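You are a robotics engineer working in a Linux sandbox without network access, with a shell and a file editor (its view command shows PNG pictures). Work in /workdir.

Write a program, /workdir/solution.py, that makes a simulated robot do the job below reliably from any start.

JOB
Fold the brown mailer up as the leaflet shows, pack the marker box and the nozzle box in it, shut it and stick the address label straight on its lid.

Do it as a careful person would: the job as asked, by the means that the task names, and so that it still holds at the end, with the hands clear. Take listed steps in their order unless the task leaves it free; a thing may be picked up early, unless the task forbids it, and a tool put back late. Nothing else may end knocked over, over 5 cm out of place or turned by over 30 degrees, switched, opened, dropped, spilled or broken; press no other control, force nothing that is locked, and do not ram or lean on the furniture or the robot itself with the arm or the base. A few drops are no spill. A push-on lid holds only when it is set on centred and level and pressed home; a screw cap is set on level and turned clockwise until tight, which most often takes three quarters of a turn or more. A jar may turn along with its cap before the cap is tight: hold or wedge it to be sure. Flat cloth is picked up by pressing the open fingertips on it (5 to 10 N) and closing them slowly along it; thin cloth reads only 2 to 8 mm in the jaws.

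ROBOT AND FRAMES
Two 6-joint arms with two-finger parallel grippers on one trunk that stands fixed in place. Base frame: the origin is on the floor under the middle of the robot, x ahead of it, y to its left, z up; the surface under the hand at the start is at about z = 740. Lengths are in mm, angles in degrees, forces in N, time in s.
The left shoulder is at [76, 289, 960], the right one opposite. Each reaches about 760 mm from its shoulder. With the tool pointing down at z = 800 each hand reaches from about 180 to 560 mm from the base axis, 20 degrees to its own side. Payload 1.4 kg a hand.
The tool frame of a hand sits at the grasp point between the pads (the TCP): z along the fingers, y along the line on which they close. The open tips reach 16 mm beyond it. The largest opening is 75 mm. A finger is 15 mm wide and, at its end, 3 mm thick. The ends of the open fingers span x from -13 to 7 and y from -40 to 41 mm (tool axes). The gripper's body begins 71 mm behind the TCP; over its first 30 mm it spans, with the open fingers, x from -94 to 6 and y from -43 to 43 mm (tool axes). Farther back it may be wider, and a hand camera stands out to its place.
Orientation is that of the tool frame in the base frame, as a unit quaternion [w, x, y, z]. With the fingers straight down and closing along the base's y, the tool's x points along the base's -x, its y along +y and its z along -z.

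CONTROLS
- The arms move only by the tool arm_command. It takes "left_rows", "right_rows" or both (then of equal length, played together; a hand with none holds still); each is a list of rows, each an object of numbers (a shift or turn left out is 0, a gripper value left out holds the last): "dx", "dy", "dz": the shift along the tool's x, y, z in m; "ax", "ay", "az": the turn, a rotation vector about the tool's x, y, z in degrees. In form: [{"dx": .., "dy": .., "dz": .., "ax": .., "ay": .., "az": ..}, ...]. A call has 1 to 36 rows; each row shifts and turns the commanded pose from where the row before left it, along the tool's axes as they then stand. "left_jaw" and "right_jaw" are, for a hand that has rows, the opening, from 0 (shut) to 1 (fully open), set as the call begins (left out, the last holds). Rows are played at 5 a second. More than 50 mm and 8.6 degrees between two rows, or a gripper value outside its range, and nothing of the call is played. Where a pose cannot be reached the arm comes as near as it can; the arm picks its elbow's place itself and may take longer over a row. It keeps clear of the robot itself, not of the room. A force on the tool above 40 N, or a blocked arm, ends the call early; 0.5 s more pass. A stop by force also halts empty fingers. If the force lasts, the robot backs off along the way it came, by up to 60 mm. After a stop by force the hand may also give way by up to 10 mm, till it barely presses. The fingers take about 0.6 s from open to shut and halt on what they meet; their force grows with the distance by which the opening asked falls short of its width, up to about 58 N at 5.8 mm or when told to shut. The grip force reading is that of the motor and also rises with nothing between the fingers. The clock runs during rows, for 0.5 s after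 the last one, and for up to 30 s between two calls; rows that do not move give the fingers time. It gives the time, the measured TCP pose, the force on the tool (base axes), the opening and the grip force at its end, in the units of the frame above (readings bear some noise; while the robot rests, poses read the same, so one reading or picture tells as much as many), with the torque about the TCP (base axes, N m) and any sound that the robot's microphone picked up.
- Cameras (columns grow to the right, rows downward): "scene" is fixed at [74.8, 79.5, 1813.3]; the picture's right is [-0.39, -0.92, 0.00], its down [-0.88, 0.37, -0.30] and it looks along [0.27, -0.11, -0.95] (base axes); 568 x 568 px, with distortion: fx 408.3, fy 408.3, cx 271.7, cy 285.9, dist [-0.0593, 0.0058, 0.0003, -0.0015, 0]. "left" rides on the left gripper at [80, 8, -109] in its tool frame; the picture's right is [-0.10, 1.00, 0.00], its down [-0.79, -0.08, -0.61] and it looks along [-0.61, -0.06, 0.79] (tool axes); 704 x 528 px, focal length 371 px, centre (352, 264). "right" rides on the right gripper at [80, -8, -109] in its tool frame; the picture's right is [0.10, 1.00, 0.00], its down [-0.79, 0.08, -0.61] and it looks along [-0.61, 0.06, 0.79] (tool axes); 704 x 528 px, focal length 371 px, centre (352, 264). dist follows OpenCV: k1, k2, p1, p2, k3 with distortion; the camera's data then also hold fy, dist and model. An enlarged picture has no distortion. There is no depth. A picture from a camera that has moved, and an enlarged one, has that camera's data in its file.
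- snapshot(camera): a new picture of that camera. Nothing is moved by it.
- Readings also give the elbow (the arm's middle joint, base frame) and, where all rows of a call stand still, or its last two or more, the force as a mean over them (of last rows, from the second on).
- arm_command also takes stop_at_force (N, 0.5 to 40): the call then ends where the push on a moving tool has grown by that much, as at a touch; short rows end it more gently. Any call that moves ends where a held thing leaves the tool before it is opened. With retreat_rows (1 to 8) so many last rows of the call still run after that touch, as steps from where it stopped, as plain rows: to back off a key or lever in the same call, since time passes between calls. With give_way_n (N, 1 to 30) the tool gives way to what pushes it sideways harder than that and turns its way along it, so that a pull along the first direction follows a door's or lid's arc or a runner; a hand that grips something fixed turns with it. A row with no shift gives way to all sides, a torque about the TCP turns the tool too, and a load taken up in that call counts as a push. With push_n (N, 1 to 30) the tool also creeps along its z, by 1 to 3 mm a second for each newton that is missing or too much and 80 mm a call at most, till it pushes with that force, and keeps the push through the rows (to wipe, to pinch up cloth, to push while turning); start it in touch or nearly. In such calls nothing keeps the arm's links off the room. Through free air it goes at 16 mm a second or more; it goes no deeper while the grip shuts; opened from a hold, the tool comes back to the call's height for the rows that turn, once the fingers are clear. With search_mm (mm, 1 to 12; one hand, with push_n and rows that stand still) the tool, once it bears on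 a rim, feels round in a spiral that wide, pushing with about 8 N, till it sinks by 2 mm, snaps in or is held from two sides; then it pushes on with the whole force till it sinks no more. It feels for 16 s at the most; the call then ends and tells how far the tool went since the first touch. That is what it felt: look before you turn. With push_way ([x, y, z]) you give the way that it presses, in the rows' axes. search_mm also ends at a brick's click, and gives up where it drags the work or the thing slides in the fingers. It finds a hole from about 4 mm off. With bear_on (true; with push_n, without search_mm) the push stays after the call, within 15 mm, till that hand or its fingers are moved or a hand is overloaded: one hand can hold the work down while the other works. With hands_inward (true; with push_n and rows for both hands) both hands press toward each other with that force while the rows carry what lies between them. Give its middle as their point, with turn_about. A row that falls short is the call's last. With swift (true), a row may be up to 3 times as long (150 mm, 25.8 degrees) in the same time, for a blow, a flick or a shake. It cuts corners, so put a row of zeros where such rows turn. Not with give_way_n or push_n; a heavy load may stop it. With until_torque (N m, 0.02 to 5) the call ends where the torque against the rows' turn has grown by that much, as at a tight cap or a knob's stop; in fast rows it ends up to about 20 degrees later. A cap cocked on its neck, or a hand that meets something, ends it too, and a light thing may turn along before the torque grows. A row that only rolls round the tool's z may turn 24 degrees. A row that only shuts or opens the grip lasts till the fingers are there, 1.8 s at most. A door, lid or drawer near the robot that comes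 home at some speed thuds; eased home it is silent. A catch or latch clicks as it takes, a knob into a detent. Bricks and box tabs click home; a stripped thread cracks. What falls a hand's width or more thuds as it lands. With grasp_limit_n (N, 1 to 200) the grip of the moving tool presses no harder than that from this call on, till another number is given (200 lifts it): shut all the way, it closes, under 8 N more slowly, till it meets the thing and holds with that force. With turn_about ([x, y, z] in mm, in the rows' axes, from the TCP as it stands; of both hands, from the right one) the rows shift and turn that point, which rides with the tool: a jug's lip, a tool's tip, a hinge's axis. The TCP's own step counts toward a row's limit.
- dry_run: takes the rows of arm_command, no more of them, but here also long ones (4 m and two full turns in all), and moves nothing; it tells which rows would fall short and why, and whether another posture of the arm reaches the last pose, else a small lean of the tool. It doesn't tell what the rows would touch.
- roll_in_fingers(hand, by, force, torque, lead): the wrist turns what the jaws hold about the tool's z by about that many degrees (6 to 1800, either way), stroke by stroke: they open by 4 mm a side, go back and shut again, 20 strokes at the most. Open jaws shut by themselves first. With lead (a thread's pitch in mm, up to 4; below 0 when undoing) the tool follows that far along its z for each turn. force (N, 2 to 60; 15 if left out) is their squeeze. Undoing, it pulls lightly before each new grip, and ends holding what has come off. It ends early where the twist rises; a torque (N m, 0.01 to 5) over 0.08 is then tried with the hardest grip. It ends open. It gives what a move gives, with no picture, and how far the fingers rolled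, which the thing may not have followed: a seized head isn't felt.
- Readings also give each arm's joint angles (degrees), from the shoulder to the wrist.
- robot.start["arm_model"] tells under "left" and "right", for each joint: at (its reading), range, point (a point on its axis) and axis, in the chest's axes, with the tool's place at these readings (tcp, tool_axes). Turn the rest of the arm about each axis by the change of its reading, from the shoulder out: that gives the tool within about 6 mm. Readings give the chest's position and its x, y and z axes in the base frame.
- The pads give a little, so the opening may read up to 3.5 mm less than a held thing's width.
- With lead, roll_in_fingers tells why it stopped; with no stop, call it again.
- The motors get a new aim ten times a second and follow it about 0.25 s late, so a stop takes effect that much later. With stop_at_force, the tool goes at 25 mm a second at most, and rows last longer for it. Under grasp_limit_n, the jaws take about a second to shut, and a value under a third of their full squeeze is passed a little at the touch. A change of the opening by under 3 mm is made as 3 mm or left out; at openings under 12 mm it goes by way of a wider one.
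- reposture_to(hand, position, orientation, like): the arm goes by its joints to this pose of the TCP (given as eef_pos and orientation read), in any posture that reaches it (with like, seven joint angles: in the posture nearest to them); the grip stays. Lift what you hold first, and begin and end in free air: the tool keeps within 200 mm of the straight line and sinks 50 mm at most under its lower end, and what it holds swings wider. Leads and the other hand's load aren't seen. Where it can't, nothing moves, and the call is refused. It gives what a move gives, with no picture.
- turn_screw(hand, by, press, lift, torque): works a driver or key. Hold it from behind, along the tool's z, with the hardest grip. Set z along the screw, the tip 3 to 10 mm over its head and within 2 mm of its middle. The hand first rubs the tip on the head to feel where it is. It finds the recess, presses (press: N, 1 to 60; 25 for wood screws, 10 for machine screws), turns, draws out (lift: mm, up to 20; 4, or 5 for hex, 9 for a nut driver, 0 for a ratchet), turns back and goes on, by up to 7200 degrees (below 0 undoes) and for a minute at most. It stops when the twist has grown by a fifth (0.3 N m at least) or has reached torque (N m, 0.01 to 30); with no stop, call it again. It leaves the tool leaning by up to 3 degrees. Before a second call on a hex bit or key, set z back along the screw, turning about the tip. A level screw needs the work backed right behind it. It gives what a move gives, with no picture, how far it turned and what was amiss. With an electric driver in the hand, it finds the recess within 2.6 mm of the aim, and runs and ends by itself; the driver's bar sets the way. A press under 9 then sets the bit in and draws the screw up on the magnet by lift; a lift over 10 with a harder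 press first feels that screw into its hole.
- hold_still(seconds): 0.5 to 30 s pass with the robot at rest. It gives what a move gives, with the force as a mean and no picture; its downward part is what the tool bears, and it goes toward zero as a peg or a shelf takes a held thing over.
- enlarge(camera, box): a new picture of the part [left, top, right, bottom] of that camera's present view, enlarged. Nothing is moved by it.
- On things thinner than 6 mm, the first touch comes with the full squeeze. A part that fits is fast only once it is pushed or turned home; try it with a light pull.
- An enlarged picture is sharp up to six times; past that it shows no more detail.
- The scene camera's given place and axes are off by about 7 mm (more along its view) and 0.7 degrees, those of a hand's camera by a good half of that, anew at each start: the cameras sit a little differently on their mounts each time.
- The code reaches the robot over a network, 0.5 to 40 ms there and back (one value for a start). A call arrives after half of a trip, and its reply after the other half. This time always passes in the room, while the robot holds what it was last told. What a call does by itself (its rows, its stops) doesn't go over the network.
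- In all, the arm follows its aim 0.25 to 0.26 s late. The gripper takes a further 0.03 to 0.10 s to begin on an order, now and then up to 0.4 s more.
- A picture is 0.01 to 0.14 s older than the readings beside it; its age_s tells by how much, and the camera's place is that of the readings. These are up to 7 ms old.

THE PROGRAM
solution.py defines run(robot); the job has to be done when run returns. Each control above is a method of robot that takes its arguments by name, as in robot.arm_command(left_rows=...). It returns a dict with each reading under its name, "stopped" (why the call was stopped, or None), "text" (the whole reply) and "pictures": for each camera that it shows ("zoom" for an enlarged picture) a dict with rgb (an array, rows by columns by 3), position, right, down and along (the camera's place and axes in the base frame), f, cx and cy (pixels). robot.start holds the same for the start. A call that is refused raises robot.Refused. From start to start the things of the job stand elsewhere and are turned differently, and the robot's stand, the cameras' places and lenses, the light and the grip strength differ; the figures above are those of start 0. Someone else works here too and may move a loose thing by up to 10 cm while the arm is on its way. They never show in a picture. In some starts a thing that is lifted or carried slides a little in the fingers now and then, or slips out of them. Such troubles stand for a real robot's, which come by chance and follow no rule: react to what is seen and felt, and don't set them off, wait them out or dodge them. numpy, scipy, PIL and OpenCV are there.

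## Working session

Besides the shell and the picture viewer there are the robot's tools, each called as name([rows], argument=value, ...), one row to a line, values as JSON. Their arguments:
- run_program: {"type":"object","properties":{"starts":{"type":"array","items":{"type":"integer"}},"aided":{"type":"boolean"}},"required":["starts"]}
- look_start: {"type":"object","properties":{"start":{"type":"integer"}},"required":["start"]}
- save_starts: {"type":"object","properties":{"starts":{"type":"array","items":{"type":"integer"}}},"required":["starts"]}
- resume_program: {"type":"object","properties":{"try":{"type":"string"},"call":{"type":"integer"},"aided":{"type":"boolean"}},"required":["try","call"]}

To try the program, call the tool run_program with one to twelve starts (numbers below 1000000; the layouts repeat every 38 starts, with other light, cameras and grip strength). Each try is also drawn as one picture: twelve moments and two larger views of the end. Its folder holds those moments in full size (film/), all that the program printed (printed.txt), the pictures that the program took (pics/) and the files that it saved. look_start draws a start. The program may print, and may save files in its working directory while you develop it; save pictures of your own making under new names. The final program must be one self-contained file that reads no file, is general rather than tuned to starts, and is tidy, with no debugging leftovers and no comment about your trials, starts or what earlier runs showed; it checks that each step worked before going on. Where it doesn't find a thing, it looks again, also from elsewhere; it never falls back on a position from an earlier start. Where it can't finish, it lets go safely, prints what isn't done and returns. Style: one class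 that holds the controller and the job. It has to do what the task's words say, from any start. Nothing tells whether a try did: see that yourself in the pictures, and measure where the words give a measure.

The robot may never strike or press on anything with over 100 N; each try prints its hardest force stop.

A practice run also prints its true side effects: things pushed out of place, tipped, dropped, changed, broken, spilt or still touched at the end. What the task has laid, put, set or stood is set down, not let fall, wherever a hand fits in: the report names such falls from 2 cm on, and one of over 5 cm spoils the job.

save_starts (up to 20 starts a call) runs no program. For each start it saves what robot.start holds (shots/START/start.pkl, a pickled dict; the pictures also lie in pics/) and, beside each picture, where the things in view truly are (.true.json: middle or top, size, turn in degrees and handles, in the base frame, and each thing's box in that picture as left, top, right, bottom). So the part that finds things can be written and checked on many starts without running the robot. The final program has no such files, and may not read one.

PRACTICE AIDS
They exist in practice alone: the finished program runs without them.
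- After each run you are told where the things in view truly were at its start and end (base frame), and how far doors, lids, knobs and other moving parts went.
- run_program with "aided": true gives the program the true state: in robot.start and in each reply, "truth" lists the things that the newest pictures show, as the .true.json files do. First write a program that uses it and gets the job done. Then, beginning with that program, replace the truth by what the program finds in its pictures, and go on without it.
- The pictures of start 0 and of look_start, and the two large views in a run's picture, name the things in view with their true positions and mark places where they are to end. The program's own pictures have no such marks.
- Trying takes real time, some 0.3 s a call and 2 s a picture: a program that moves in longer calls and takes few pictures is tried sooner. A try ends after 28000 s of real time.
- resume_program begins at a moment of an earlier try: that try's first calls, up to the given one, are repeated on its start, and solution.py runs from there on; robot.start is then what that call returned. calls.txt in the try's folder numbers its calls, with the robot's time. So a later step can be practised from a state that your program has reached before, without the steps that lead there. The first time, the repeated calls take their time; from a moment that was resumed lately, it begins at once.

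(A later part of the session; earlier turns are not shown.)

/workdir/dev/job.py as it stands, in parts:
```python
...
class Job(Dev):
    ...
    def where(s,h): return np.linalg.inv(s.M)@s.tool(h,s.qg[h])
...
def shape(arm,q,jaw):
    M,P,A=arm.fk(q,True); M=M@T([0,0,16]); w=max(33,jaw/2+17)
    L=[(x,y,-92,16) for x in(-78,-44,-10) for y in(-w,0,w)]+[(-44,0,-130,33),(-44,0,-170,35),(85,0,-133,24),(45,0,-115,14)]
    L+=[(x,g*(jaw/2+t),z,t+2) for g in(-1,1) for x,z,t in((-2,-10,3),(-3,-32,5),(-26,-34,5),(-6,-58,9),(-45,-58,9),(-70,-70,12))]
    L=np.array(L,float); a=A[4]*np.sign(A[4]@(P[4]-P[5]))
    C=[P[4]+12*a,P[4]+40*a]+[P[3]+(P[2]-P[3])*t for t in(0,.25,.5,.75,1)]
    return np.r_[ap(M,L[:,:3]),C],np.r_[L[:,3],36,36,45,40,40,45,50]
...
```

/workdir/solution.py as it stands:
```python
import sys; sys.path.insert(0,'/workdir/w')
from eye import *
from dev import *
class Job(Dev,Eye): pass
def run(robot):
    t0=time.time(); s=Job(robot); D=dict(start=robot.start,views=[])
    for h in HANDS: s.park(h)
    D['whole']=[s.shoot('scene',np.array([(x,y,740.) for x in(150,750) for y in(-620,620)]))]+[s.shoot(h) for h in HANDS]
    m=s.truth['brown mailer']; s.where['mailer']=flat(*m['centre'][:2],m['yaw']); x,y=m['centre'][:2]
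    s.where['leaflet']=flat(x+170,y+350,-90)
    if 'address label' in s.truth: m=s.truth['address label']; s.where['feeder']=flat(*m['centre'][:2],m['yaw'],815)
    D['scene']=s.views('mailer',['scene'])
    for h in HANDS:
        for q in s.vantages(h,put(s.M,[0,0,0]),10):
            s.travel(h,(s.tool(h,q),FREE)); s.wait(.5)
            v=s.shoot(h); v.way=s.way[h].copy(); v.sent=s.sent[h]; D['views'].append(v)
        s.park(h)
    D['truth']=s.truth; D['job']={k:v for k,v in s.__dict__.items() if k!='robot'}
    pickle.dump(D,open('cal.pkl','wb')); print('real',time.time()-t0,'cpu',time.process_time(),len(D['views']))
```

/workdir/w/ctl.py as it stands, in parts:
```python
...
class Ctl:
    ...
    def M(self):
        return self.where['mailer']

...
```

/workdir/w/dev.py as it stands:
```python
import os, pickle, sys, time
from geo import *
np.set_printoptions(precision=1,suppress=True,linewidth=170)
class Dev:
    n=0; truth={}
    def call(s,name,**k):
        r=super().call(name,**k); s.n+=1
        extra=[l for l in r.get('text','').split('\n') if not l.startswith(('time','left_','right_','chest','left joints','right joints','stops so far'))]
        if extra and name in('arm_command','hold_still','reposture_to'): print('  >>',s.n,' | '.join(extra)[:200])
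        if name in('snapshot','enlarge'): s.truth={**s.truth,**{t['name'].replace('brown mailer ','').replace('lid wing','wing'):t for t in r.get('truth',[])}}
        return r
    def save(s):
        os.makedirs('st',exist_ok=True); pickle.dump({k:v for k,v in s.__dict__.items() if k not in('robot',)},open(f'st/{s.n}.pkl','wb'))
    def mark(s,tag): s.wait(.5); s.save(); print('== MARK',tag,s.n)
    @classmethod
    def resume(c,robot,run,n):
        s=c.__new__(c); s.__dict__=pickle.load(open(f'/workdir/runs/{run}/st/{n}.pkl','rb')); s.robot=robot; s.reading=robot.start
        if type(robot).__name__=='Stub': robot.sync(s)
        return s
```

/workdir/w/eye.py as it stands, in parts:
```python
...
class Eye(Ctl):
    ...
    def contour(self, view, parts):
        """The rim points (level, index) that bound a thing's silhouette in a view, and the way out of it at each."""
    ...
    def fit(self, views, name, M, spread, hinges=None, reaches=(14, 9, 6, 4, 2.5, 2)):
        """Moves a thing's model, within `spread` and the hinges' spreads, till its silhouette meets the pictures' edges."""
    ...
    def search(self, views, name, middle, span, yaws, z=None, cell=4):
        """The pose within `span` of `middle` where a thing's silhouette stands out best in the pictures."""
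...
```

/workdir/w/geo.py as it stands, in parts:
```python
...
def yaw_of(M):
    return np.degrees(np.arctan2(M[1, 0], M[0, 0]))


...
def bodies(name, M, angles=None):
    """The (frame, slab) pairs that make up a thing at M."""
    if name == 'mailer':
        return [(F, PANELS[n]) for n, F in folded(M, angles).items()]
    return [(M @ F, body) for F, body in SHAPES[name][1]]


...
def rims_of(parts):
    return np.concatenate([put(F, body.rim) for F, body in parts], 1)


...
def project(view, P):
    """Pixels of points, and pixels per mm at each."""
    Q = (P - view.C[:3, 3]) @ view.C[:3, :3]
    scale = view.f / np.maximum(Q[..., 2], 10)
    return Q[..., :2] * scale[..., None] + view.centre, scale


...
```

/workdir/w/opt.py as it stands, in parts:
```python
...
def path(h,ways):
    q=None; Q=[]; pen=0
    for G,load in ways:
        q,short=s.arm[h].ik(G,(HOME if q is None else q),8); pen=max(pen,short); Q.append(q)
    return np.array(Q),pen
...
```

run_program(starts=[4,6,19,22,32,35], aided=true)

```text
start 4: the program ran to its end; ended at 102 s after 68 calls; force stops 0; side effects: none; picture: runs/060_start4/film.png
truly, at the start (base frame, mm): brown mailer middle [272.0, 5.0, 741.0], turned -93.0 degrees; marker box middle [361.0, 427.0, 758.0], turned -87.0 degrees; brown mailer inside top [276.0, 5.0, 743.0], turned -93.0 degrees; nozzle box middle [365.0, 343.0, 758.0], turned -87.0 degrees; address label middle [358.0, -413.0, 815.0], turned -59.0 degrees; brown mailer left inner wall middle [284.0, 202.0, 741.0], turned to 0.0 degrees (shut 90.0, open 0.0); brown mailer left wall top middle [282.0, 167.0, 741.0], turned to 0.0 degrees (shut 90.0, open 0.0); brown mailer right outer wall middle [264.0, -121.0, 741.0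], turned to -0.0 degrees (shut 90.0, open 0.0); brown mailer left outer wall middle [280.0, 131.0, 741.0], turned to -0.0 degrees (shut 90.0, open 0.0); brown mailer front wall middle [183.0, 11.0, 741.0], turned to -0.0 degrees (shut 90.0, open 0.0); brown mailer back wall middle [361.0, 0.0, 741.0], turned to -0.0 degrees (shut 90.0, open 0.0); brown mailer right back ear middle [353.0, -115.0, 741.0], turned to 0.0 degrees (shut 90.0, open 0.0); brown mailer right front ear middle [178.0, -104.0, 741.0], turned to -0.0 degrees (shut 90.0, open 0.0); brown mailer right wall top middle [262.0, -156.0, 741.0], turned to 0.0 degrees (shut 90.0, open 0.0); brown mailer left back ear middle [366.0, 115.0, 741.0], turned to 0.0 degrees (shut 90.0, open 0.0); brown mailer right inner wall middle [260.0, -192.0, 741.0], turned to 0.0 degrees (shut 90.0, open 0.0)
truly, at the end (base frame, mm): brown mailer middle [272.0, 5.0, 741.0], turned -93.0 degrees; marker box middle [361.0, 427.0, 758.0], turned -87.0 degrees; brown mailer inside top [276.0, 5.0, 743.0], turned -93.0 degrees; nozzle box middle [365.0, 343.0, 758.0], turned -87.0 degrees; address label middle [358.0, -413.0, 815.0], turned -59.0 degrees; label feeder middle [393.0, -392.0, 777.0], turned -59.0 degrees; web order board middle [353.0, 384.0, 744.0], turned -87.0 degrees; brown mailer left inner wall middle [284.0, 202.0, 741.0], turned to 0.0 degrees (shut 90.0, open 0.0); brown mailer right inner wall middle [260.0, -192.0, 741.0], turned to 0.0 degrees (shut 90.0, open 0.0); brown mailer left wall top middle [282.0, 167.0, 741.0], turned to 0.0 degrees (shut 90.0, open 0.0); brown mailer right wall top middle [262.0, -156.0, 741.0], turned to 0.0 degrees (shut 90.0, open 0.0); brown mailer left outer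 wall middle [280.0, 131.0, 741.0], turned to -0.0 degrees (shut 90.0, open 0.0); web order leaflet middle [615.0, 342.0, 873.0], turned -81.0 degrees; brown mailer right outer wall middle [264.0, -121.0, 741.0], turned to -0.0 degrees (shut 90.0, open 0.0); brown mailer right back ear middle [353.0, -115.0, 741.0], turned to 0.0 degrees (shut 90.0, open 0.0); brown mailer left front ear middle [191.0, 125.0, 741.0], turned to -0.0 degrees (shut 90.0, open 0.0)
truly, parts that move: brown mailer left inner wall turns from 90 (shut) to 0 (open) degrees: 0 at the start, 0 to 0 on the way, 0 at the end; brown mailer left wall top turns from 90 (shut) to 0 (open) degrees: 0 at the start, 0 to 0 on the way, 0 at the end; brown mailer right outer wall turns from 90 (shut) to 0 (open) degrees: -0 at the start, -0 to -0 on the way, -0 at the end; brown mailer left outer wall turns from 90 (shut) to 0 (open) degrees: -0 at the start, -0 to -0 on the way, -0 at the end; brown mailer front wall turns from 90 (shut) to 0 (open) degrees: -0 at the start, -0 to -0 on the way, -0 at the end; brown mailer back wall turns from 90 (shut) to 0 (open) degrees: -0 at the start, -0 to -0 on the way, -0 at the end; brown mailer right back ear turns from 90 (shut) to 0 (open) degrees: 0 at the start, 0 to 0 on the way, 0 at the end; brown mailer right front ear turns from 90 (shut) to 0 (open) degrees: -0 at the start, -0 to -0 on the way, -0 at the end
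real 162.98961305618286 cpu 2.283367151 20

start 6: the program ran to its end; ended at 102 s after 68 calls; force stops 0; side effects: none; picture: runs/060_start6/film.png
truly, at the start (base frame, mm): brown mailer middle [455.0, -174.0, 741.0], turned -108.0 degrees; marker box middle [460.0, 273.0, 758.0], turned -139.0 degrees; brown mailer inside top [459.0, -176.0, 743.0], turned -108.0 degrees; nozzle box middle [397.0, 218.0, 758.0], turned -139.0 degrees; address label middle [506.0, -484.0, 815.0], turned -69.0 degrees; brown mailer right front ear middle [336.0, -256.0, 741.0], turned to -0.0 degrees (shut 90.0, open 0.0); brown mailer right outer wall middle [416.0, -294.0, 741.0], turned to -0.0 degrees (shut 90.0, open 0.0); brown mailer right wall top middle [404.0, -328.0, 741.0], turned to 0.0 degrees (shut 90.0, open 0.0); brown mailer right inner wall middle [393.0, -361.0, 741.0], turned to 0.0 degrees (shut 90.0, open 0.0); brown mailer front wall middle [371.0, -146.0, 741.0], turned to 0.0 degrees (shut 90.0, open 0.0); brown mailer left front ear middle [408.0, -38.0, 741.0], turned to -0.0 degrees (shut 90.0, open 0.0); brown mailer right back ear middle [502.0, -311.0, 741.0], turned to 0.0 degrees (shut 90.0, open 0.0); web order board middle [422.0, 253.0, 744.0], turned -139.0 degrees; brown mailer left inner wall middle [517.0, 13.0, 741.0], turned to 0.0 degrees (shut 90.0, open 0.0); brown mailer left wall top middle [506.0, -21.0, 741.0], turned to 0.0 degrees (shut 90.0, open 0.0); brown mailer back wall middle [540.0, -202.0, 741.0], turned to -0.0 degrees (shut 90.0, open 0.0)
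truly, at the end (base frame, mm): brown mailer middle [455.0, -174.0, 741.0], turned -108.0 degrees; marker box middle [460.0, 273.0, 758.0], turned -139.0 degrees; brown mailer inside top [459.0, -176.0, 743.0], turned -108.0 degrees; nozzle box middle [397.0, 218.0, 758.0], turned -139.0 degrees; address label middle [506.0, -484.0, 815.0], turned -69.0 degrees; brown mailer right inner wall middle [393.0, -361.0, 741.0], turned to 0.0 degrees (shut 90.0, open 0.0); brown mailer right wall top middle [404.0, -328.0, 741.0], turned to 0.0 degrees (shut 90.0, open 0.0); brown mailer right front ear middle [336.0, -256.0, 741.0], turned to -0.0 degrees (shut 90.0, open 0.0); brown mailer right outer wall middle [416.0, -294.0, 741.0], turned to -0.0 degrees (shut 90.0, open 0.0); web order board middle [422.0, 253.0, 744.0], turned -139.0 degrees; brown mailer right back ear middle [502.0, -311.0, 741.0], turned to 0.0 degrees (shut 90.0, open 0.0); label feeder middle [543.0, -469.0, 777.0], turned -69.0 degrees; brown mailer front wall middle [371.0, -146.0, 741.0], turned to 0.0 degrees (shut 90.0, open 0.0); brown mailer right lid wing middle [589.0, -330.0, 741.0], turned to 0.0 degrees (shut 90.0, open 0.0); brown mailer back wall middle [540.0, -202.0, 741.0], turned to -0.0 degrees (shut 90.0, open 0.0); brown mailer lid middle [623.0, -230.0, 741.0], turned to -0.0 degrees (shut 90.0, open 0.0)
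truly, parts that move: brown mailer right front ear turns from 90 (shut) to 0 (open) degrees: -0 at the start, -0 to -0 on the way, -0 at the end; brown mailer right outer wall turns from 90 (shut) to 0 (open) degrees: -0 at the start, -0 to -0 on the way, -0 at the end; brown mailer right wall top turns from 90 (shut) to 0 (open) degrees: 0 at the start, 0 to 0 on the way, 0 at the end; brown mailer right inner wall turns from 90 (shut) to 0 (open) degrees: 0 at the start, 0 to 0 on the way, 0 at the end; brown mailer front wall turns from 90 (shut) to 0 (open) degrees: 0 at the start, 0 to 0 on the way, 0 at the end; brown mailer left front ear turns from 90 (shut) to 0 (open) degrees: -0 at the start, -0 to -0 on the way, -0 at the end; brown mailer right back ear turns from 90 (shut) to 0 (open) degrees: 0 at the start, 0 to 0 on the way, 0 at the end; brown mailer left inner wall turns from 90 (shut) to 0 (open) degrees: 0 at the start, 0 to 0 on the way, 0 at the end
real 163.80886340141296 cpu 2.490275873 20

start 19: the program ran to its end; ended at 110 s after 68 calls; force stops 0; side effects: none; picture: runs/060_start19/film.png
truly, at the start (base frame, mm): brown mailer middle [425.0, -7.0, 741.0], turned -122.0 degrees; marker box middle [412.0, 367.0, 758.0], turned 103.0 degrees; brown mailer inside top [428.0, -9.0, 743.0], turned -122.0 degrees; nozzle box middle [392.0, 449.0, 758.0], turned 103.0 degrees; address label middle [483.0, -347.0, 815.0], turned -116.0 degrees; brown mailer left front ear middle [411.0, 137.0, 741.0], turned to -0.0 degrees (shut 90.0, open 0.0); brown mailer front wall middle [349.0, 40.0, 741.0], turned to 0.0 degrees (shut 90.0, open 0.0); web order board middle [412.0, 410.0, 744.0], turned 103.0 degrees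; brown mailer left wall top middle [510.0, 130.0, 741.0], turned to 0.0 degrees (shut 90.0, open 0.0); brown mailer left outer wall middle [491.0, 100.0, 741.0], turned to -0.0 degrees (shut 90.0, open 0.0); brown mailer left inner wall middle [529.0, 160.0, 741.0], turned to 0.0 degrees (shut 90.0, open 0.0); label feeder middle [519.0, -365.0, 777.0], turned -116.0 degrees; brown mailer right inner wall middle [320.0, -174.0, 741.0], turned to 0.0 degrees (shut 90.0, open 0.0); brown mailer right front ear middle [290.0, -58.0, 741.0], turned to -0.0 degrees (shut 90.0, open 0.0); brown mailer right wall top middle [339.0, -144.0, 741.0], turned to 0.0 degrees (shut 90.0, open 0.0); brown mailer left back ear middle [560.0, 44.0, 741.0], turned to 0.0 degrees (shut 90.0, open 0.0)
truly, at the end (base frame, mm): brown mailer middle [425.0, -7.0, 741.0], turned -122.0 degrees; marker box middle [412.0, 367.0, 758.0], turned 103.0 degrees; brown mailer inside top [428.0, -9.0, 743.0], turned -122.0 degrees; nozzle box middle [392.0, 449.0, 758.0], turned 103.0 degrees; address label middle [483.0, -347.0, 815.0], turned -116.0 degrees; web order board middle [412.0, 410.0, 744.0], turned 103.0 degrees; label feeder middle [519.0, -365.0, 777.0], turned -116.0 degrees; brown mailer right inner wall middle [320.0, -174.0, 741.0], turned to 0.0 degrees (shut 90.0, open 0.0); brown mailer right wall top middle [339.0, -144.0, 741.0], turned to 0.0 degrees (shut 90.0, open 0.0); brown mailer right back ear middle [438.0, -151.0, 741.0], turned to 0.0 degrees (shut 90.0, open 0.0); brown mailer right outer wall middle [358.0, -114.0, 741.0], turned to -0.0 degrees (shut 90.0, open 0.0); brown mailer left front ear middle [411.0, 137.0, 741.0], turned to -0.0 degrees (shut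 90.0, open 0.0); brown mailer right lid wing middle [519.0, -191.0, 741.0], turned to 0.0 degrees (shut 90.0, open 0.0); brown mailer right front ear middle [290.0, -58.0, 741.0], turned to -0.0 degrees (shut 90.0, open 0.0); brown mailer left inner wall middle [529.0, 160.0, 741.0], turned to 0.0 degrees (shut 90.0, open 0.0); brown mailer left wall top middle [510.0, 130.0, 741.0], turned to 0.0 degrees (shut 90.0, open 0.0)
truly, parts that move: brown mailer left front ear turns from 90 (shut) to 0 (open) degrees: -0 at the start, -0 to -0 on the way, -0 at the end; brown mailer front wall turns from 90 (shut) to 0 (open) degrees: 0 at the start, 0 to 0 on the way, 0 at the end; brown mailer left wall top turns from 90 (shut) to 0 (open) degrees: 0 at the start, 0 to 0 on the way, 0 at the end; brown mailer left outer wall turns from 90 (shut) to 0 (open) degrees: -0 at the start, -0 to -0 on the way, -0 at the end; brown mailer left inner wall turns from 90 (shut) to 0 (open) degrees: 0 at the start, 0 to 0 on the way, 0 at the end; brown mailer right inner wall turns from 90 (shut) to 0 (open) degrees: 0 at the start, 0 to 0 on the way, 0 at the end; brown mailer right front ear turns from 90 (shut) to 0 (open) degrees: -0 at the start, -0 to -0 on the way, -0 at the end; brown mailer right wall top turns from 90 (shut) to 0 (open) degrees: 0 at the start, 0 to 0 on the way, 0 at the end
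real 157.80696177482605 cpu 2.326836784 20

start 22: the program ran to its end; ended at 105 s after 68 calls; force stops 0; side effects: none; picture: runs/060_start22/film.png
truly, at the start (base frame, mm): brown mailer middle [467.0, -180.0, 741.0], turned -100.0 degrees; marker box middle [482.0, 166.0, 758.0], turned 81.0 degrees; brown mailer inside top [471.0, -181.0, 743.0], turned -100.0 degrees; nozzle box middle [496.0, 248.0, 758.0], turned 81.0 degrees; address label middle [556.0, -513.0, 815.0], turned -87.0 degrees; brown mailer left front ear middle [400.0, -52.0, 741.0], turned to -0.0 degrees (shut 90.0, open 0.0); brown mailer left inner wall middle [500.0, 14.0, 741.0], turned to 0.0 degrees (shut 90.0, open 0.0); brown mailer left wall top middle [494.0, -21.0, 741.0], turned to 0.0 degrees (shut 90.0, open 0.0); brown mailer front wall middle [380.0, -165.0, 741.0], turned to 0.0 degrees (shut 90.0, open 0.0); web order board middle [499.0, 205.0, 744.0], turned 81.0 degrees; brown mailer left outer wall middle [488.0, -56.0, 741.0], turned to -0.0 degrees (shut 90.0, open 0.0); brown mailer right front ear middle [362.0, -279.0, 741.0], turned to -0.0 degrees (shut 90.0, open 0.0); brown mailer right outer wall middle [446.0, -304.0, 741.0], turned to -0.0 degrees (shut 90.0, open 0.0); brown mailer right wall top middle [440.0, -340.0, 741.0], turned to 0.0 degrees (shut 90.0, open 0.0); brown mailer left back ear middle [573.0, -81.0, 741.0], turned to 0.0 degrees (shut 90.0, open 0.0); brown mailer right inner wall middle [434.0, -374.0, 741.0], turned to 0.0 degrees (shut 90.0, open 0.0)
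truly, at the end (base frame, mm): brown mailer middle [467.0, -180.0, 741.0], turned -100.0 degrees; marker box middle [482.0, 166.0, 758.0], turned 81.0 degrees; brown mailer inside top [471.0, -181.0, 743.0], turned -100.0 degrees; nozzle box middle [496.0, 248.0, 758.0], turned 81.0 degrees; address label middle [556.0, -513.0, 815.0], turned -87.0 degrees; brown mailer right front ear middle [362.0, -279.0, 741.0], turned to -0.0 degrees (shut 90.0, open 0.0); brown mailer right inner wall middle [434.0, -374.0, 741.0], turned to 0.0 degrees (shut 90.0, open 0.0); brown mailer right wall top middle [440.0, -340.0, 741.0], turned to 0.0 degrees (shut 90.0, open 0.0); brown mailer right outer wall middle [446.0, -304.0, 741.0], turned to -0.0 degrees (shut 90.0, open 0.0); brown mailer front wall middle [380.0, -165.0, 741.0], turned to 0.0 degrees (shut 90.0, open 0.0); brown mailer right back ear middle [535.0, -308.0, 741.0], turned to 0.0 degrees (shut 90.0, open 0.0); web order board middle [499.0, 205.0, 744.0], turned 81.0 degrees; label feeder middle [596.0, -511.0, 777.0], turned -87.0 degrees; brown mailer back wall middle [555.0, -195.0, 741.0], turned to -0.0 degrees (shut 90.0, open 0.0); brown mailer right lid wing middle [624.0, -314.0, 741.0], turned to 0.0 degrees (shut 90.0, open 0.0); brown mailer left front ear middle [400.0, -52.0, 741.0], turned to -0.0 degrees (shut 90.0, open 0.0)
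truly, parts that move: brown mailer left front ear turns from 90 (shut) to 0 (open) degrees: -0 at the start, -0 to -0 on the way, -0 at the end; brown mailer left inner wall turns from 90 (shut) to 0 (open) degrees: 0 at the start, 0 to 0 on the way, 0 at the end; brown mailer left wall top turns from 90 (shut) to 0 (open) degrees: 0 at the start, 0 to 0 on the way, 0 at the end; brown mailer front wall turns from 90 (shut) to 0 (open) degrees: 0 at the start, 0 to 0 on the way, 0 at the end; brown mailer left outer wall turns from 90 (shut) to 0 (open) degrees: -0 at the start, -0 to -0 on the way, -0 at the end; brown mailer right front ear turns from 90 (shut) to 0 (open) degrees: -0 at the start, -0 to -0 on the way, -0 at the end; brown mailer right outer wall turns from 90 (shut) to 0 (open) degrees: -0 at the start, -0 to -0 on the way, -0 at the end; brown mailer right wall top turns from 90 (shut) to 0 (open) degrees: 0 at the start, 0 to 0 on the way, 0 at the end
real 168.914137840271 cpu 2.319889658 20

start 32: the program ran to its end; ended at 99 s after 68 calls; force stops 0; side effects: none; picture: runs/060_start32/film.png
truly, at the start (base frame, mm): brown mailer middle [284.0, -226.0, 741.0], turned -83.0 degrees; marker box middle [314.0, 192.0, 758.0], turned 89.0 degrees; brown mailer inside top [288.0, -225.0, 743.0], turned -83.0 degrees; nozzle box middle [316.0, 276.0, 758.0], turned 89.0 degrees; address label middle [384.0, -447.0, 815.0], turned -108.0 degrees; brown mailer left inner wall middle [258.0, -31.0, 741.0], turned to 0.0 degrees (shut 90.0, open 0.0); brown mailer left wall top middle [263.0, -66.0, 741.0], turned to 0.0 degrees (shut 90.0, open 0.0); brown mailer back wall middle [372.0, -214.0, 741.0], turned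 to -0.0 degrees (shut 90.0, open 0.0); brown mailer right outer wall middle [300.0, -351.0, 741.0], turned to -0.0 degrees (shut 90.0, open 0.0); brown mailer left outer wall middle [267.0, -101.0, 741.0], turned to -0.0 degrees (shut 90.0, open 0.0); brown mailer front wall middle [196.0, -238.0, 741.0], turned to 0.0 degrees (shut 90.0, open 0.0); brown mailer right back ear middle [386.0, -329.0, 741.0], turned to 0.0 degrees (shut 90.0, open 0.0); brown mailer left back ear middle [356.0, -101.0, 741.0], turned to 0.0 degrees (shut 90.0, open 0.0); brown mailer right front ear middle [212.0, -351.0, 741.0], turned to -0.0 degrees (shut 90.0, open 0.0); brown mailer right wall top middle [305.0, -386.0, 741.0], turned to 0.0 degrees (shut 90.0, open 0.0); brown mailer left front ear middle [182.0, -123.0, 741.0], turned to -0.0 degrees (shut 90.0, open 0.0)
truly, at the end (base frame, mm): brown mailer middle [284.0, -226.0, 741.0], turned -83.0 degrees; marker box middle [314.0, 192.0, 758.0], turned 89.0 degrees; brown mailer inside top [288.0, -225.0, 743.0], turned -83.0 degrees; nozzle box middle [316.0, 276.0, 758.0], turned 89.0 degrees; address label middle [384.0, -447.0, 815.0], turned -108.0 degrees; brown mailer right wall top middle [305.0, -386.0, 741.0], turned to 0.0 degrees (shut 90.0, open 0.0); brown mailer right inner wall middle [310.0, -421.0, 741.0], turned to 0.0 degrees (shut 90.0, open 0.0); brown mailer right outer wall middle [300.0, -351.0, 741.0], turned to -0.0 degrees (shut 90.0, open 0.0); brown mailer right front ear middle [212.0, -351.0, 741.0], turned to -0.0 degrees (shut 90.0, open 0.0); label feeder middle [423.0, -459.0, 777.0], turned -108.0 degrees; brown mailer right back ear middle [386.0, -329.0, 741.0], turned to 0.0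 degrees (shut 90.0, open 0.0); web order board middle [325.0, 234.0, 744.0], turned 89.0 degrees; brown mailer front wall middle [196.0, -238.0, 741.0], turned to 0.0 degrees (shut 90.0, open 0.0); brown mailer back wall middle [372.0, -214.0, 741.0], turned to -0.0 degrees (shut 90.0, open 0.0); brown mailer right lid wing middle [473.0, -308.0, 741.0], turned to 0.0 degrees (shut 90.0, open 0.0); brown mailer lid middle [459.0, -203.0, 741.0], turned to -0.0 degrees (shut 90.0, open 0.0)
truly, parts that move: brown mailer left inner wall turns from 90 (shut) to 0 (open) degrees: 0 at the start, 0 to 0 on the way, 0 at the end; brown mailer left wall top turns from 90 (shut) to 0 (open) degrees: 0 at the start, 0 to 0 on the way, 0 at the end; brown mailer back wall turns from 90 (shut) to 0 (open) degrees: -0 at the start, -0 to -0 on the way, -0 at the end; brown mailer right outer wall turns from 90 (shut) to 0 (open) degrees: -0 at the start, -0 to -0 on the way, -0 at the end; brown mailer left outer wall turns from 90 (shut) to 0 (open) degrees: -0 at the start, -0 to -0 on the way, -0 at the end; brown mailer front wall turns from 90 (shut) to 0 (open) degrees: 0 at the start, 0 to 0 on the way, 0 at the end; brown mailer right back ear turns from 90 (shut) to 0 (open) degrees: 0 at the start, 0 to 0 on the way, 0 at the end; brown mailer left back ear turns from 90 (shut) to 0 (open) degrees: 0 at the start, 0 to 0 on the way, 0 at the end
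real 159.7096586227417 cpu 2.451488938 20

start 35: the program ran to its end; ended at 108 s after 68 calls; force stops 0; side effects: none; picture: runs/060_start35/film.png
truly, at the start (base frame, mm): brown mailer middle [408.0, -31.0, 741.0], turned -90.0 degrees; marker box middle [412.0, 330.0, 758.0], turned 32.0 degrees; brown mailer inside top [412.0, -31.0, 743.0], turned -90.0 degrees; nozzle box middle [483.0, 375.0, 758.0], turned 32.0 degrees; address label middle [463.0, -379.0, 815.0], turned -95.0 degrees; brown mailer right front ear middle [321.0, -147.0, 741.0], turned to -0.0 degrees (shut 90.0, open 0.0); brown mailer front wall middle [319.0, -32.0, 741.0], turned to 0.0 degrees (shut 90.0, open 0.0); brown mailer right outer wall middle [408.0, -157.0, 741.0], turned to -0.0 degrees (shut 90.0, open 0.0); brown mailer right wall top middle [409.0, -193.0, 741.0], turned to 0.0 degrees (shut 90.0, open 0.0); brown mailer right inner wall middle [409.0, -228.0, 741.0], turned to 0.0 degrees (shut 90.0, open 0.0); brown mailer left front ear middle [320.0, 83.0, 741.0], turned to -0.0 degrees (shut 90.0, open 0.0); brown mailer left wall top middle [407.0, 131.0, 741.0], turned to 0.0 degrees (shut 90.0, open 0.0); brown mailer left inner wall middle [407.0, 166.0, 741.0], turned to 0.0 degrees (shut 90.0, open 0.0); brown mailer left outer wall middle [407.0, 95.0, 741.0], turned to -0.0 degrees (shut 90.0, open 0.0); brown mailer right back ear middle [496.0, -146.0, 741.0], turned to 0.0 degrees (shut 90.0, open 0.0); brown mailer back wall middle [497.0, -31.0, 741.0], turned to -0.0 degrees (shut 90.0, open 0.0)
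truly, at the end (base frame, mm): brown mailer middle [408.0, -31.0, 741.0], turned -90.0 degrees; marker box middle [412.0, 330.0, 758.0], turned 32.0 degrees; brown mailer inside top [412.0, -31.0, 743.0], turned -90.0 degrees; nozzle box middle [483.0, 375.0, 758.0], turned 32.0 degrees; address label middle [463.0, -379.0, 815.0], turned -95.0 degrees; web order board middle [452.0, 344.0, 744.0], turned 32.0 degrees; label feeder middle [504.0, -382.0, 777.0], turned -95.0 degrees; brown mailer right inner wall middle [409.0, -228.0, 741.0], turned to 0.0 degrees (shut 90.0, open 0.0); brown mailer right wall top middle [409.0, -193.0, 741.0], turned to 0.0 degrees (shut 90.0, open 0.0); brown mailer right front ear middle [321.0, -147.0, 741.0], turned to -0.0 degrees (shut 90.0, open 0.0); brown mailer left inner wall middle [407.0, 166.0, 741.0], turned to 0.0 degrees (shut 90.0, open 0.0); brown mailer right outer wall middle [408.0, -157.0, 741.0], turned to -0.0 degrees (shut 90.0, open 0.0); brown mailer left wall top middle [407.0, 131.0, 741.0], turned to 0.0 degrees (shut 90.0, open 0.0); brown mailer left front ear middle [320.0, 83.0, 741.0], turned to -0.0 degrees (shut 90.0, open 0.0); brown mailer right back ear middle [496.0, -146.0, 741.0], turned to 0.0 degrees (shut 90.0, open 0.0); brown mailer left outer wall middle [407.0, 95.0, 741.0], turned to -0.0 degrees (shut 90.0, open 0.0)
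truly, parts that move: brown mailer right front ear turns from 90 (shut) to 0 (open) degrees: -0 at the start, -0 to -0 on the way, -0 at the end; brown mailer front wall turns from 90 (shut) to 0 (open) degrees: 0 at the start, 0 to 0 on the way, 0 at the end; brown mailer right outer wall turns from 90 (shut) to 0 (open) degrees: -0 at the start, -0 to -0 on the way, -0 at the end; brown mailer right wall top turns from 90 (shut) to 0 (open) degrees: 0 at the start, 0 to 0 on the way, 0 at the end; brown mailer right inner wall turns from 90 (shut) to 0 (open) degrees: 0 at the start, 0 to 0 on the way, 0 at the end; brown mailer left front ear turns from 90 (shut) to 0 (open) degrees: -0 at the start, -0 to -0 on the way, -0 at the end; brown mailer left wall top turns from 90 (shut) to 0 (open) degrees: 0 at the start, 0 to 0 on the way, 0 at the end; brown mailer left inner wall turns from 90 (shut) to 0 (open) degrees: 0 at the start, 0 to 0 on the way, 0 at the end
real 158.09754300117493 cpu 2.334116824 20
```

```bash
cd /workdir; stat -c '%y %n' runs/060_*/solution.py runs/060_*/cal.pkl | cut -c12-19,36-; nproc; cat > /tmp/cal.py <<'E'
import sys,pickle,time,glob; sys.path.insert(0,'/workdir/w')
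from eye import *
np.set_printoptions(precision=1,suppress=True,linewidth=200)
out={}
for k in (4,6,19,22,32,35):
    D=pickle.load(open(f'/workdir/runs/060_start{k}/cal.pkl','rb')); s=Eye.__new__(Eye); s.__dict__=D['job']; M=s.M; L=[]; t=time.time()
    for v in D['scene']+D['views']:
        G,sc=s.search([v],'mailer',M[:3,3],50,yaw_of(M)+np.arange(-8,9,4))
        f=s.fit([v],'mailer',G,[30,30,20,4,4,4],reaches=(24,16,10,6,4,2.5,2,2))
        L.append((v.camera,v.seat,v.q,getattr(v,'way',None),inv(v.C)@f.M,f.cov,f.met,f.share))
    print(k,'%.1fs'%(time.time()-t),' '.join('%d/%.2f'%(l[6],l[7]) for l in L)); print('   sd',np.sqrt(np.diag(L[0][5])).round(2).tolist(),np.sqrt(np.diag(L[5][5])).round(2).tolist())
    tips={h:np.max([v.rgb for v in D['views'] if v.camera==h],0) for h in HANDS}
    out[k]=dict(L=L,M=M,arm=s.arm,tips=tips,lens=s.lens)
pickle.dump(out,open('/tmp/meas.pkl','wb'))
cv2.imwrite('/tmp/m.png',np.vstack([np.hstack([out[k]['tips'][h][150:300,190:520,::-1] for h in HANDS for k in ks]) for ks in((4,6),(19,22),(32,35))]))
E
python /tmp/cal.py
```

```text
02:28:59 runs/060_start19/solution.py
02:28:07 runs/060_start22/solution.py
02:28:01 runs/060_start32/solution.py
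02:28:55 runs/060_start35/solution.py
02:28:06 runs/060_start4/solution.py
02:28:07 runs/060_start6/solution.py
02:31:38 runs/060_start19/cal.pkl
02:30:57 runs/060_start22/cal.pkl
02:30:42 runs/060_start32/cal.pkl
02:31:34 runs/060_start35/cal.pkl
02:30:50 runs/060_start4/cal.pkl
02:30:52 runs/060_start6/cal.pkl
2
4 2.7s 66/0.80 126/0.90 119/0.98 89/0.97 126/0.83 147/0.88 81/0.63 146/0.97 82/0.95 118/0.99 114/0.98 113/0.96 138/0.98 62/0.98 134/0.84 99/0.96 113/0.97 26/0.76 91/1.00 67/1.00 80/0.89
   sd [5.7, 4.97, 11.0, 1.21, 1.01, 0.51] [0.66, 0.64, 0.84, 0.21, 0.28, 0.21]
6 2.6s 194/0.97 92/0.98 81/0.98 78/0.36 68/0.38 182/1.00 156/1.00 210/1.00 131/1.00 122/1.00 108/0.99 95/1.00 138/1.00 122/1.00 95/1.00 111/0.93 94/1.00 62/0.98 170/1.00 105/1.00 86/0.99
   sd [1.88, 1.55, 2.35, 0.2, 0.25, 0.2] [0.94, 0.57, 0.69, 0.18, 0.25, 0.28]
19 2.8s 216/0.91 91/0.98 112/0.99 174/0.97 169/0.95 131/0.99 66/0.99 100/0.98 92/0.99 130/0.98 166/0.99 55/1.00 144/1.00 115/1.00 148/0.99 155/0.97 126/0.95 176/0.99 132/1.00 116/0.98 140/0.99
   sd [1.05, 0.35, 1.83, 0.31, 0.35, 0.16] [1.3, 0.89, 1.05, 0.21, 0.39, 0.32]
22 2.6s 50/1.00 108/0.96 160/0.99 169/0.99 152/0.94 187/0.99 213/1.00 166/0.99 171/0.99 50/0.47 43/0.30 94/0.99 127/0.98 127/0.98 98/0.97 114/0.99 73/1.00 68/0.96 170/1.00 86/0.92 66/0.90
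   sd [12.2, 10.77, 14.26, 1.2, 0.89, 1.06] [0.76, 0.54, 0.66, 0.17, 0.22, 0.23]
32 2.6s 115/0.64 116/1.00 55/0.35 108/0.97 155/0.83 110/0.89 145/0.96 111/0.83 158/0.99 108/0.96 75/0.88 190/0.98 75/0.87 108/0.92 80/0.95 139/0.83 116/0.85 174/0.99 108/0.93 68/0.86 129/0.99
   sd [4.03, 1.55, 4.17, 0.36, 0.9, 0.37] [1.74, 1.94, 0.99, 0.33, 0.46, 0.65]
35 2.5s 271/0.97 50/0.43 130/1.00 46/0.26 105/0.99 118/0.95 127/0.95 27/0.24 155/0.99 147/0.99 172/1.00 57/0.97 113/1.00 116/0.98 52/0.95 142/0.99 109/0.96 163/0.99 109/0.92 98/1.00 135/0.97
   sd [0.45, 1.03, 3.12, 0.33, 0.43, 0.14] [1.1, 0.44, 1.21, 0.31, 0.67, 0.28]
```

View /tmp/m.png

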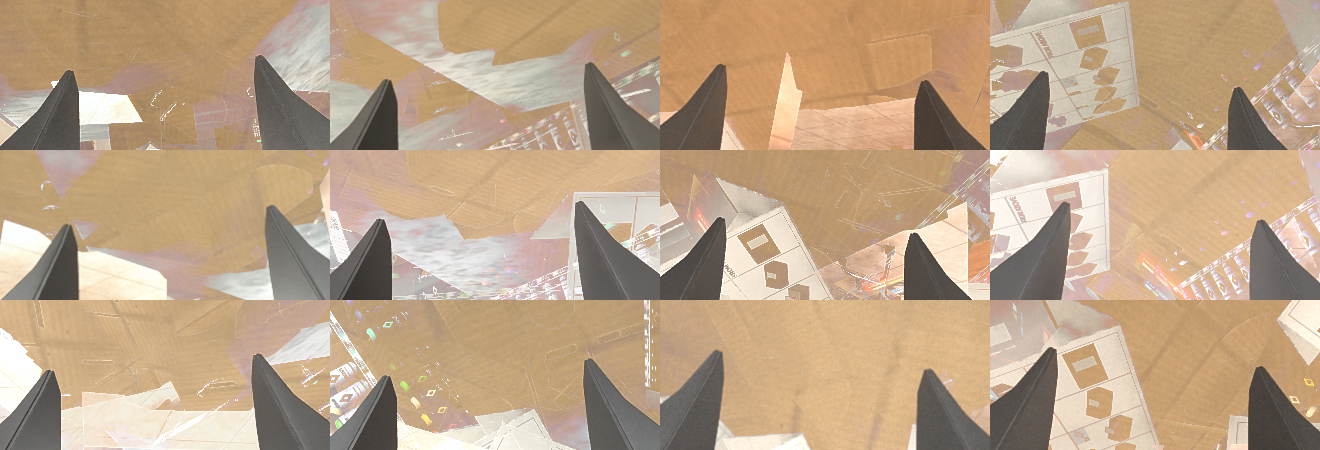

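```bash
cd /workdir; cat >> w/dev.py <<'E'
def overlay(s,v,name=None,M=None,angles=None,size=None,tag=''):
    im=v.rgb.copy(); im[cv2.morphologyEx(v.hidden,cv2.MORPH_GRADIENT,np.ones((2,2),'u1'))>0]=(255,0,255)
    for nm in ([name] if name else s.where):
        parts=bodies(nm,s.where[nm] if M is None else M,angles or s.angles); l,i,o=s.contour(v,parts)
        for u in project(v,rims_of(parts)[l,i])[0]: cv2.circle(im,(u*8).round().astype(int).tolist(),10,(0,255,0),-1,cv2.LINE_AA,3)
    if size: im=cv2.resize(im,(int(size*im.shape[1]/im.shape[0]),size),interpolation=cv2.INTER_AREA)
    cv2.putText(im,tag,(3,14),0,.5,(255,255,0),1); return im
def sheet(ims,cols,out='/tmp/m.png'):
    h=max(i.shape[0] for i in ims); w=max(i.shape[1] for i in ims); W=np.zeros((h*((len(ims)-1)//cols+1),w*cols,3),'u1')
    for k,i in enumerate(ims): W[k//cols*h:k//cols*h+i.shape[0],k%cols*w:k%cols*w+i.shape[1]]=i
    cv2.imwrite(out,W[...,::-1])
E
cat > /tmp/a.py <<'E'
import sys; sys.path.insert(0,'/workdir/w')
from eye import *
from dev import *
ims=[]
def load(k):
    D=pickle.load(open(f'/workdir/runs/060_start{k}/cal.pkl','rb')); s=Eye.__new__(Eye); s.__dict__=D['job']; return D,s
for k in (4,22,32): D,s=load(k); ims.append(overlay(s,D['whole'][0],'mailer',size=380,tag=str(k)))
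for k,i in ((6,3),(22,9),(32,2),(35,1),(35,3),(35,7)):
    D,s=load(k); v=D['views'][i-1]; M=s.M
    G,sc=s.search([v],'mailer',M[:3,3],50,yaw_of(M)+np.arange(-8,9,4)); f=s.fit([v],'mailer',G,[30,30,20,4,4,4],reaches=(24,16,10,6,4,2.5,2,2))
    ims.append(overlay(s,v,'mailer',f.M,size=380,tag=f'{k} {i} {sc:.2f} {(G-M)[:2,3]}'))
sheet(ims,3)
E
python /tmp/a.py
```

```text
(no output)
```

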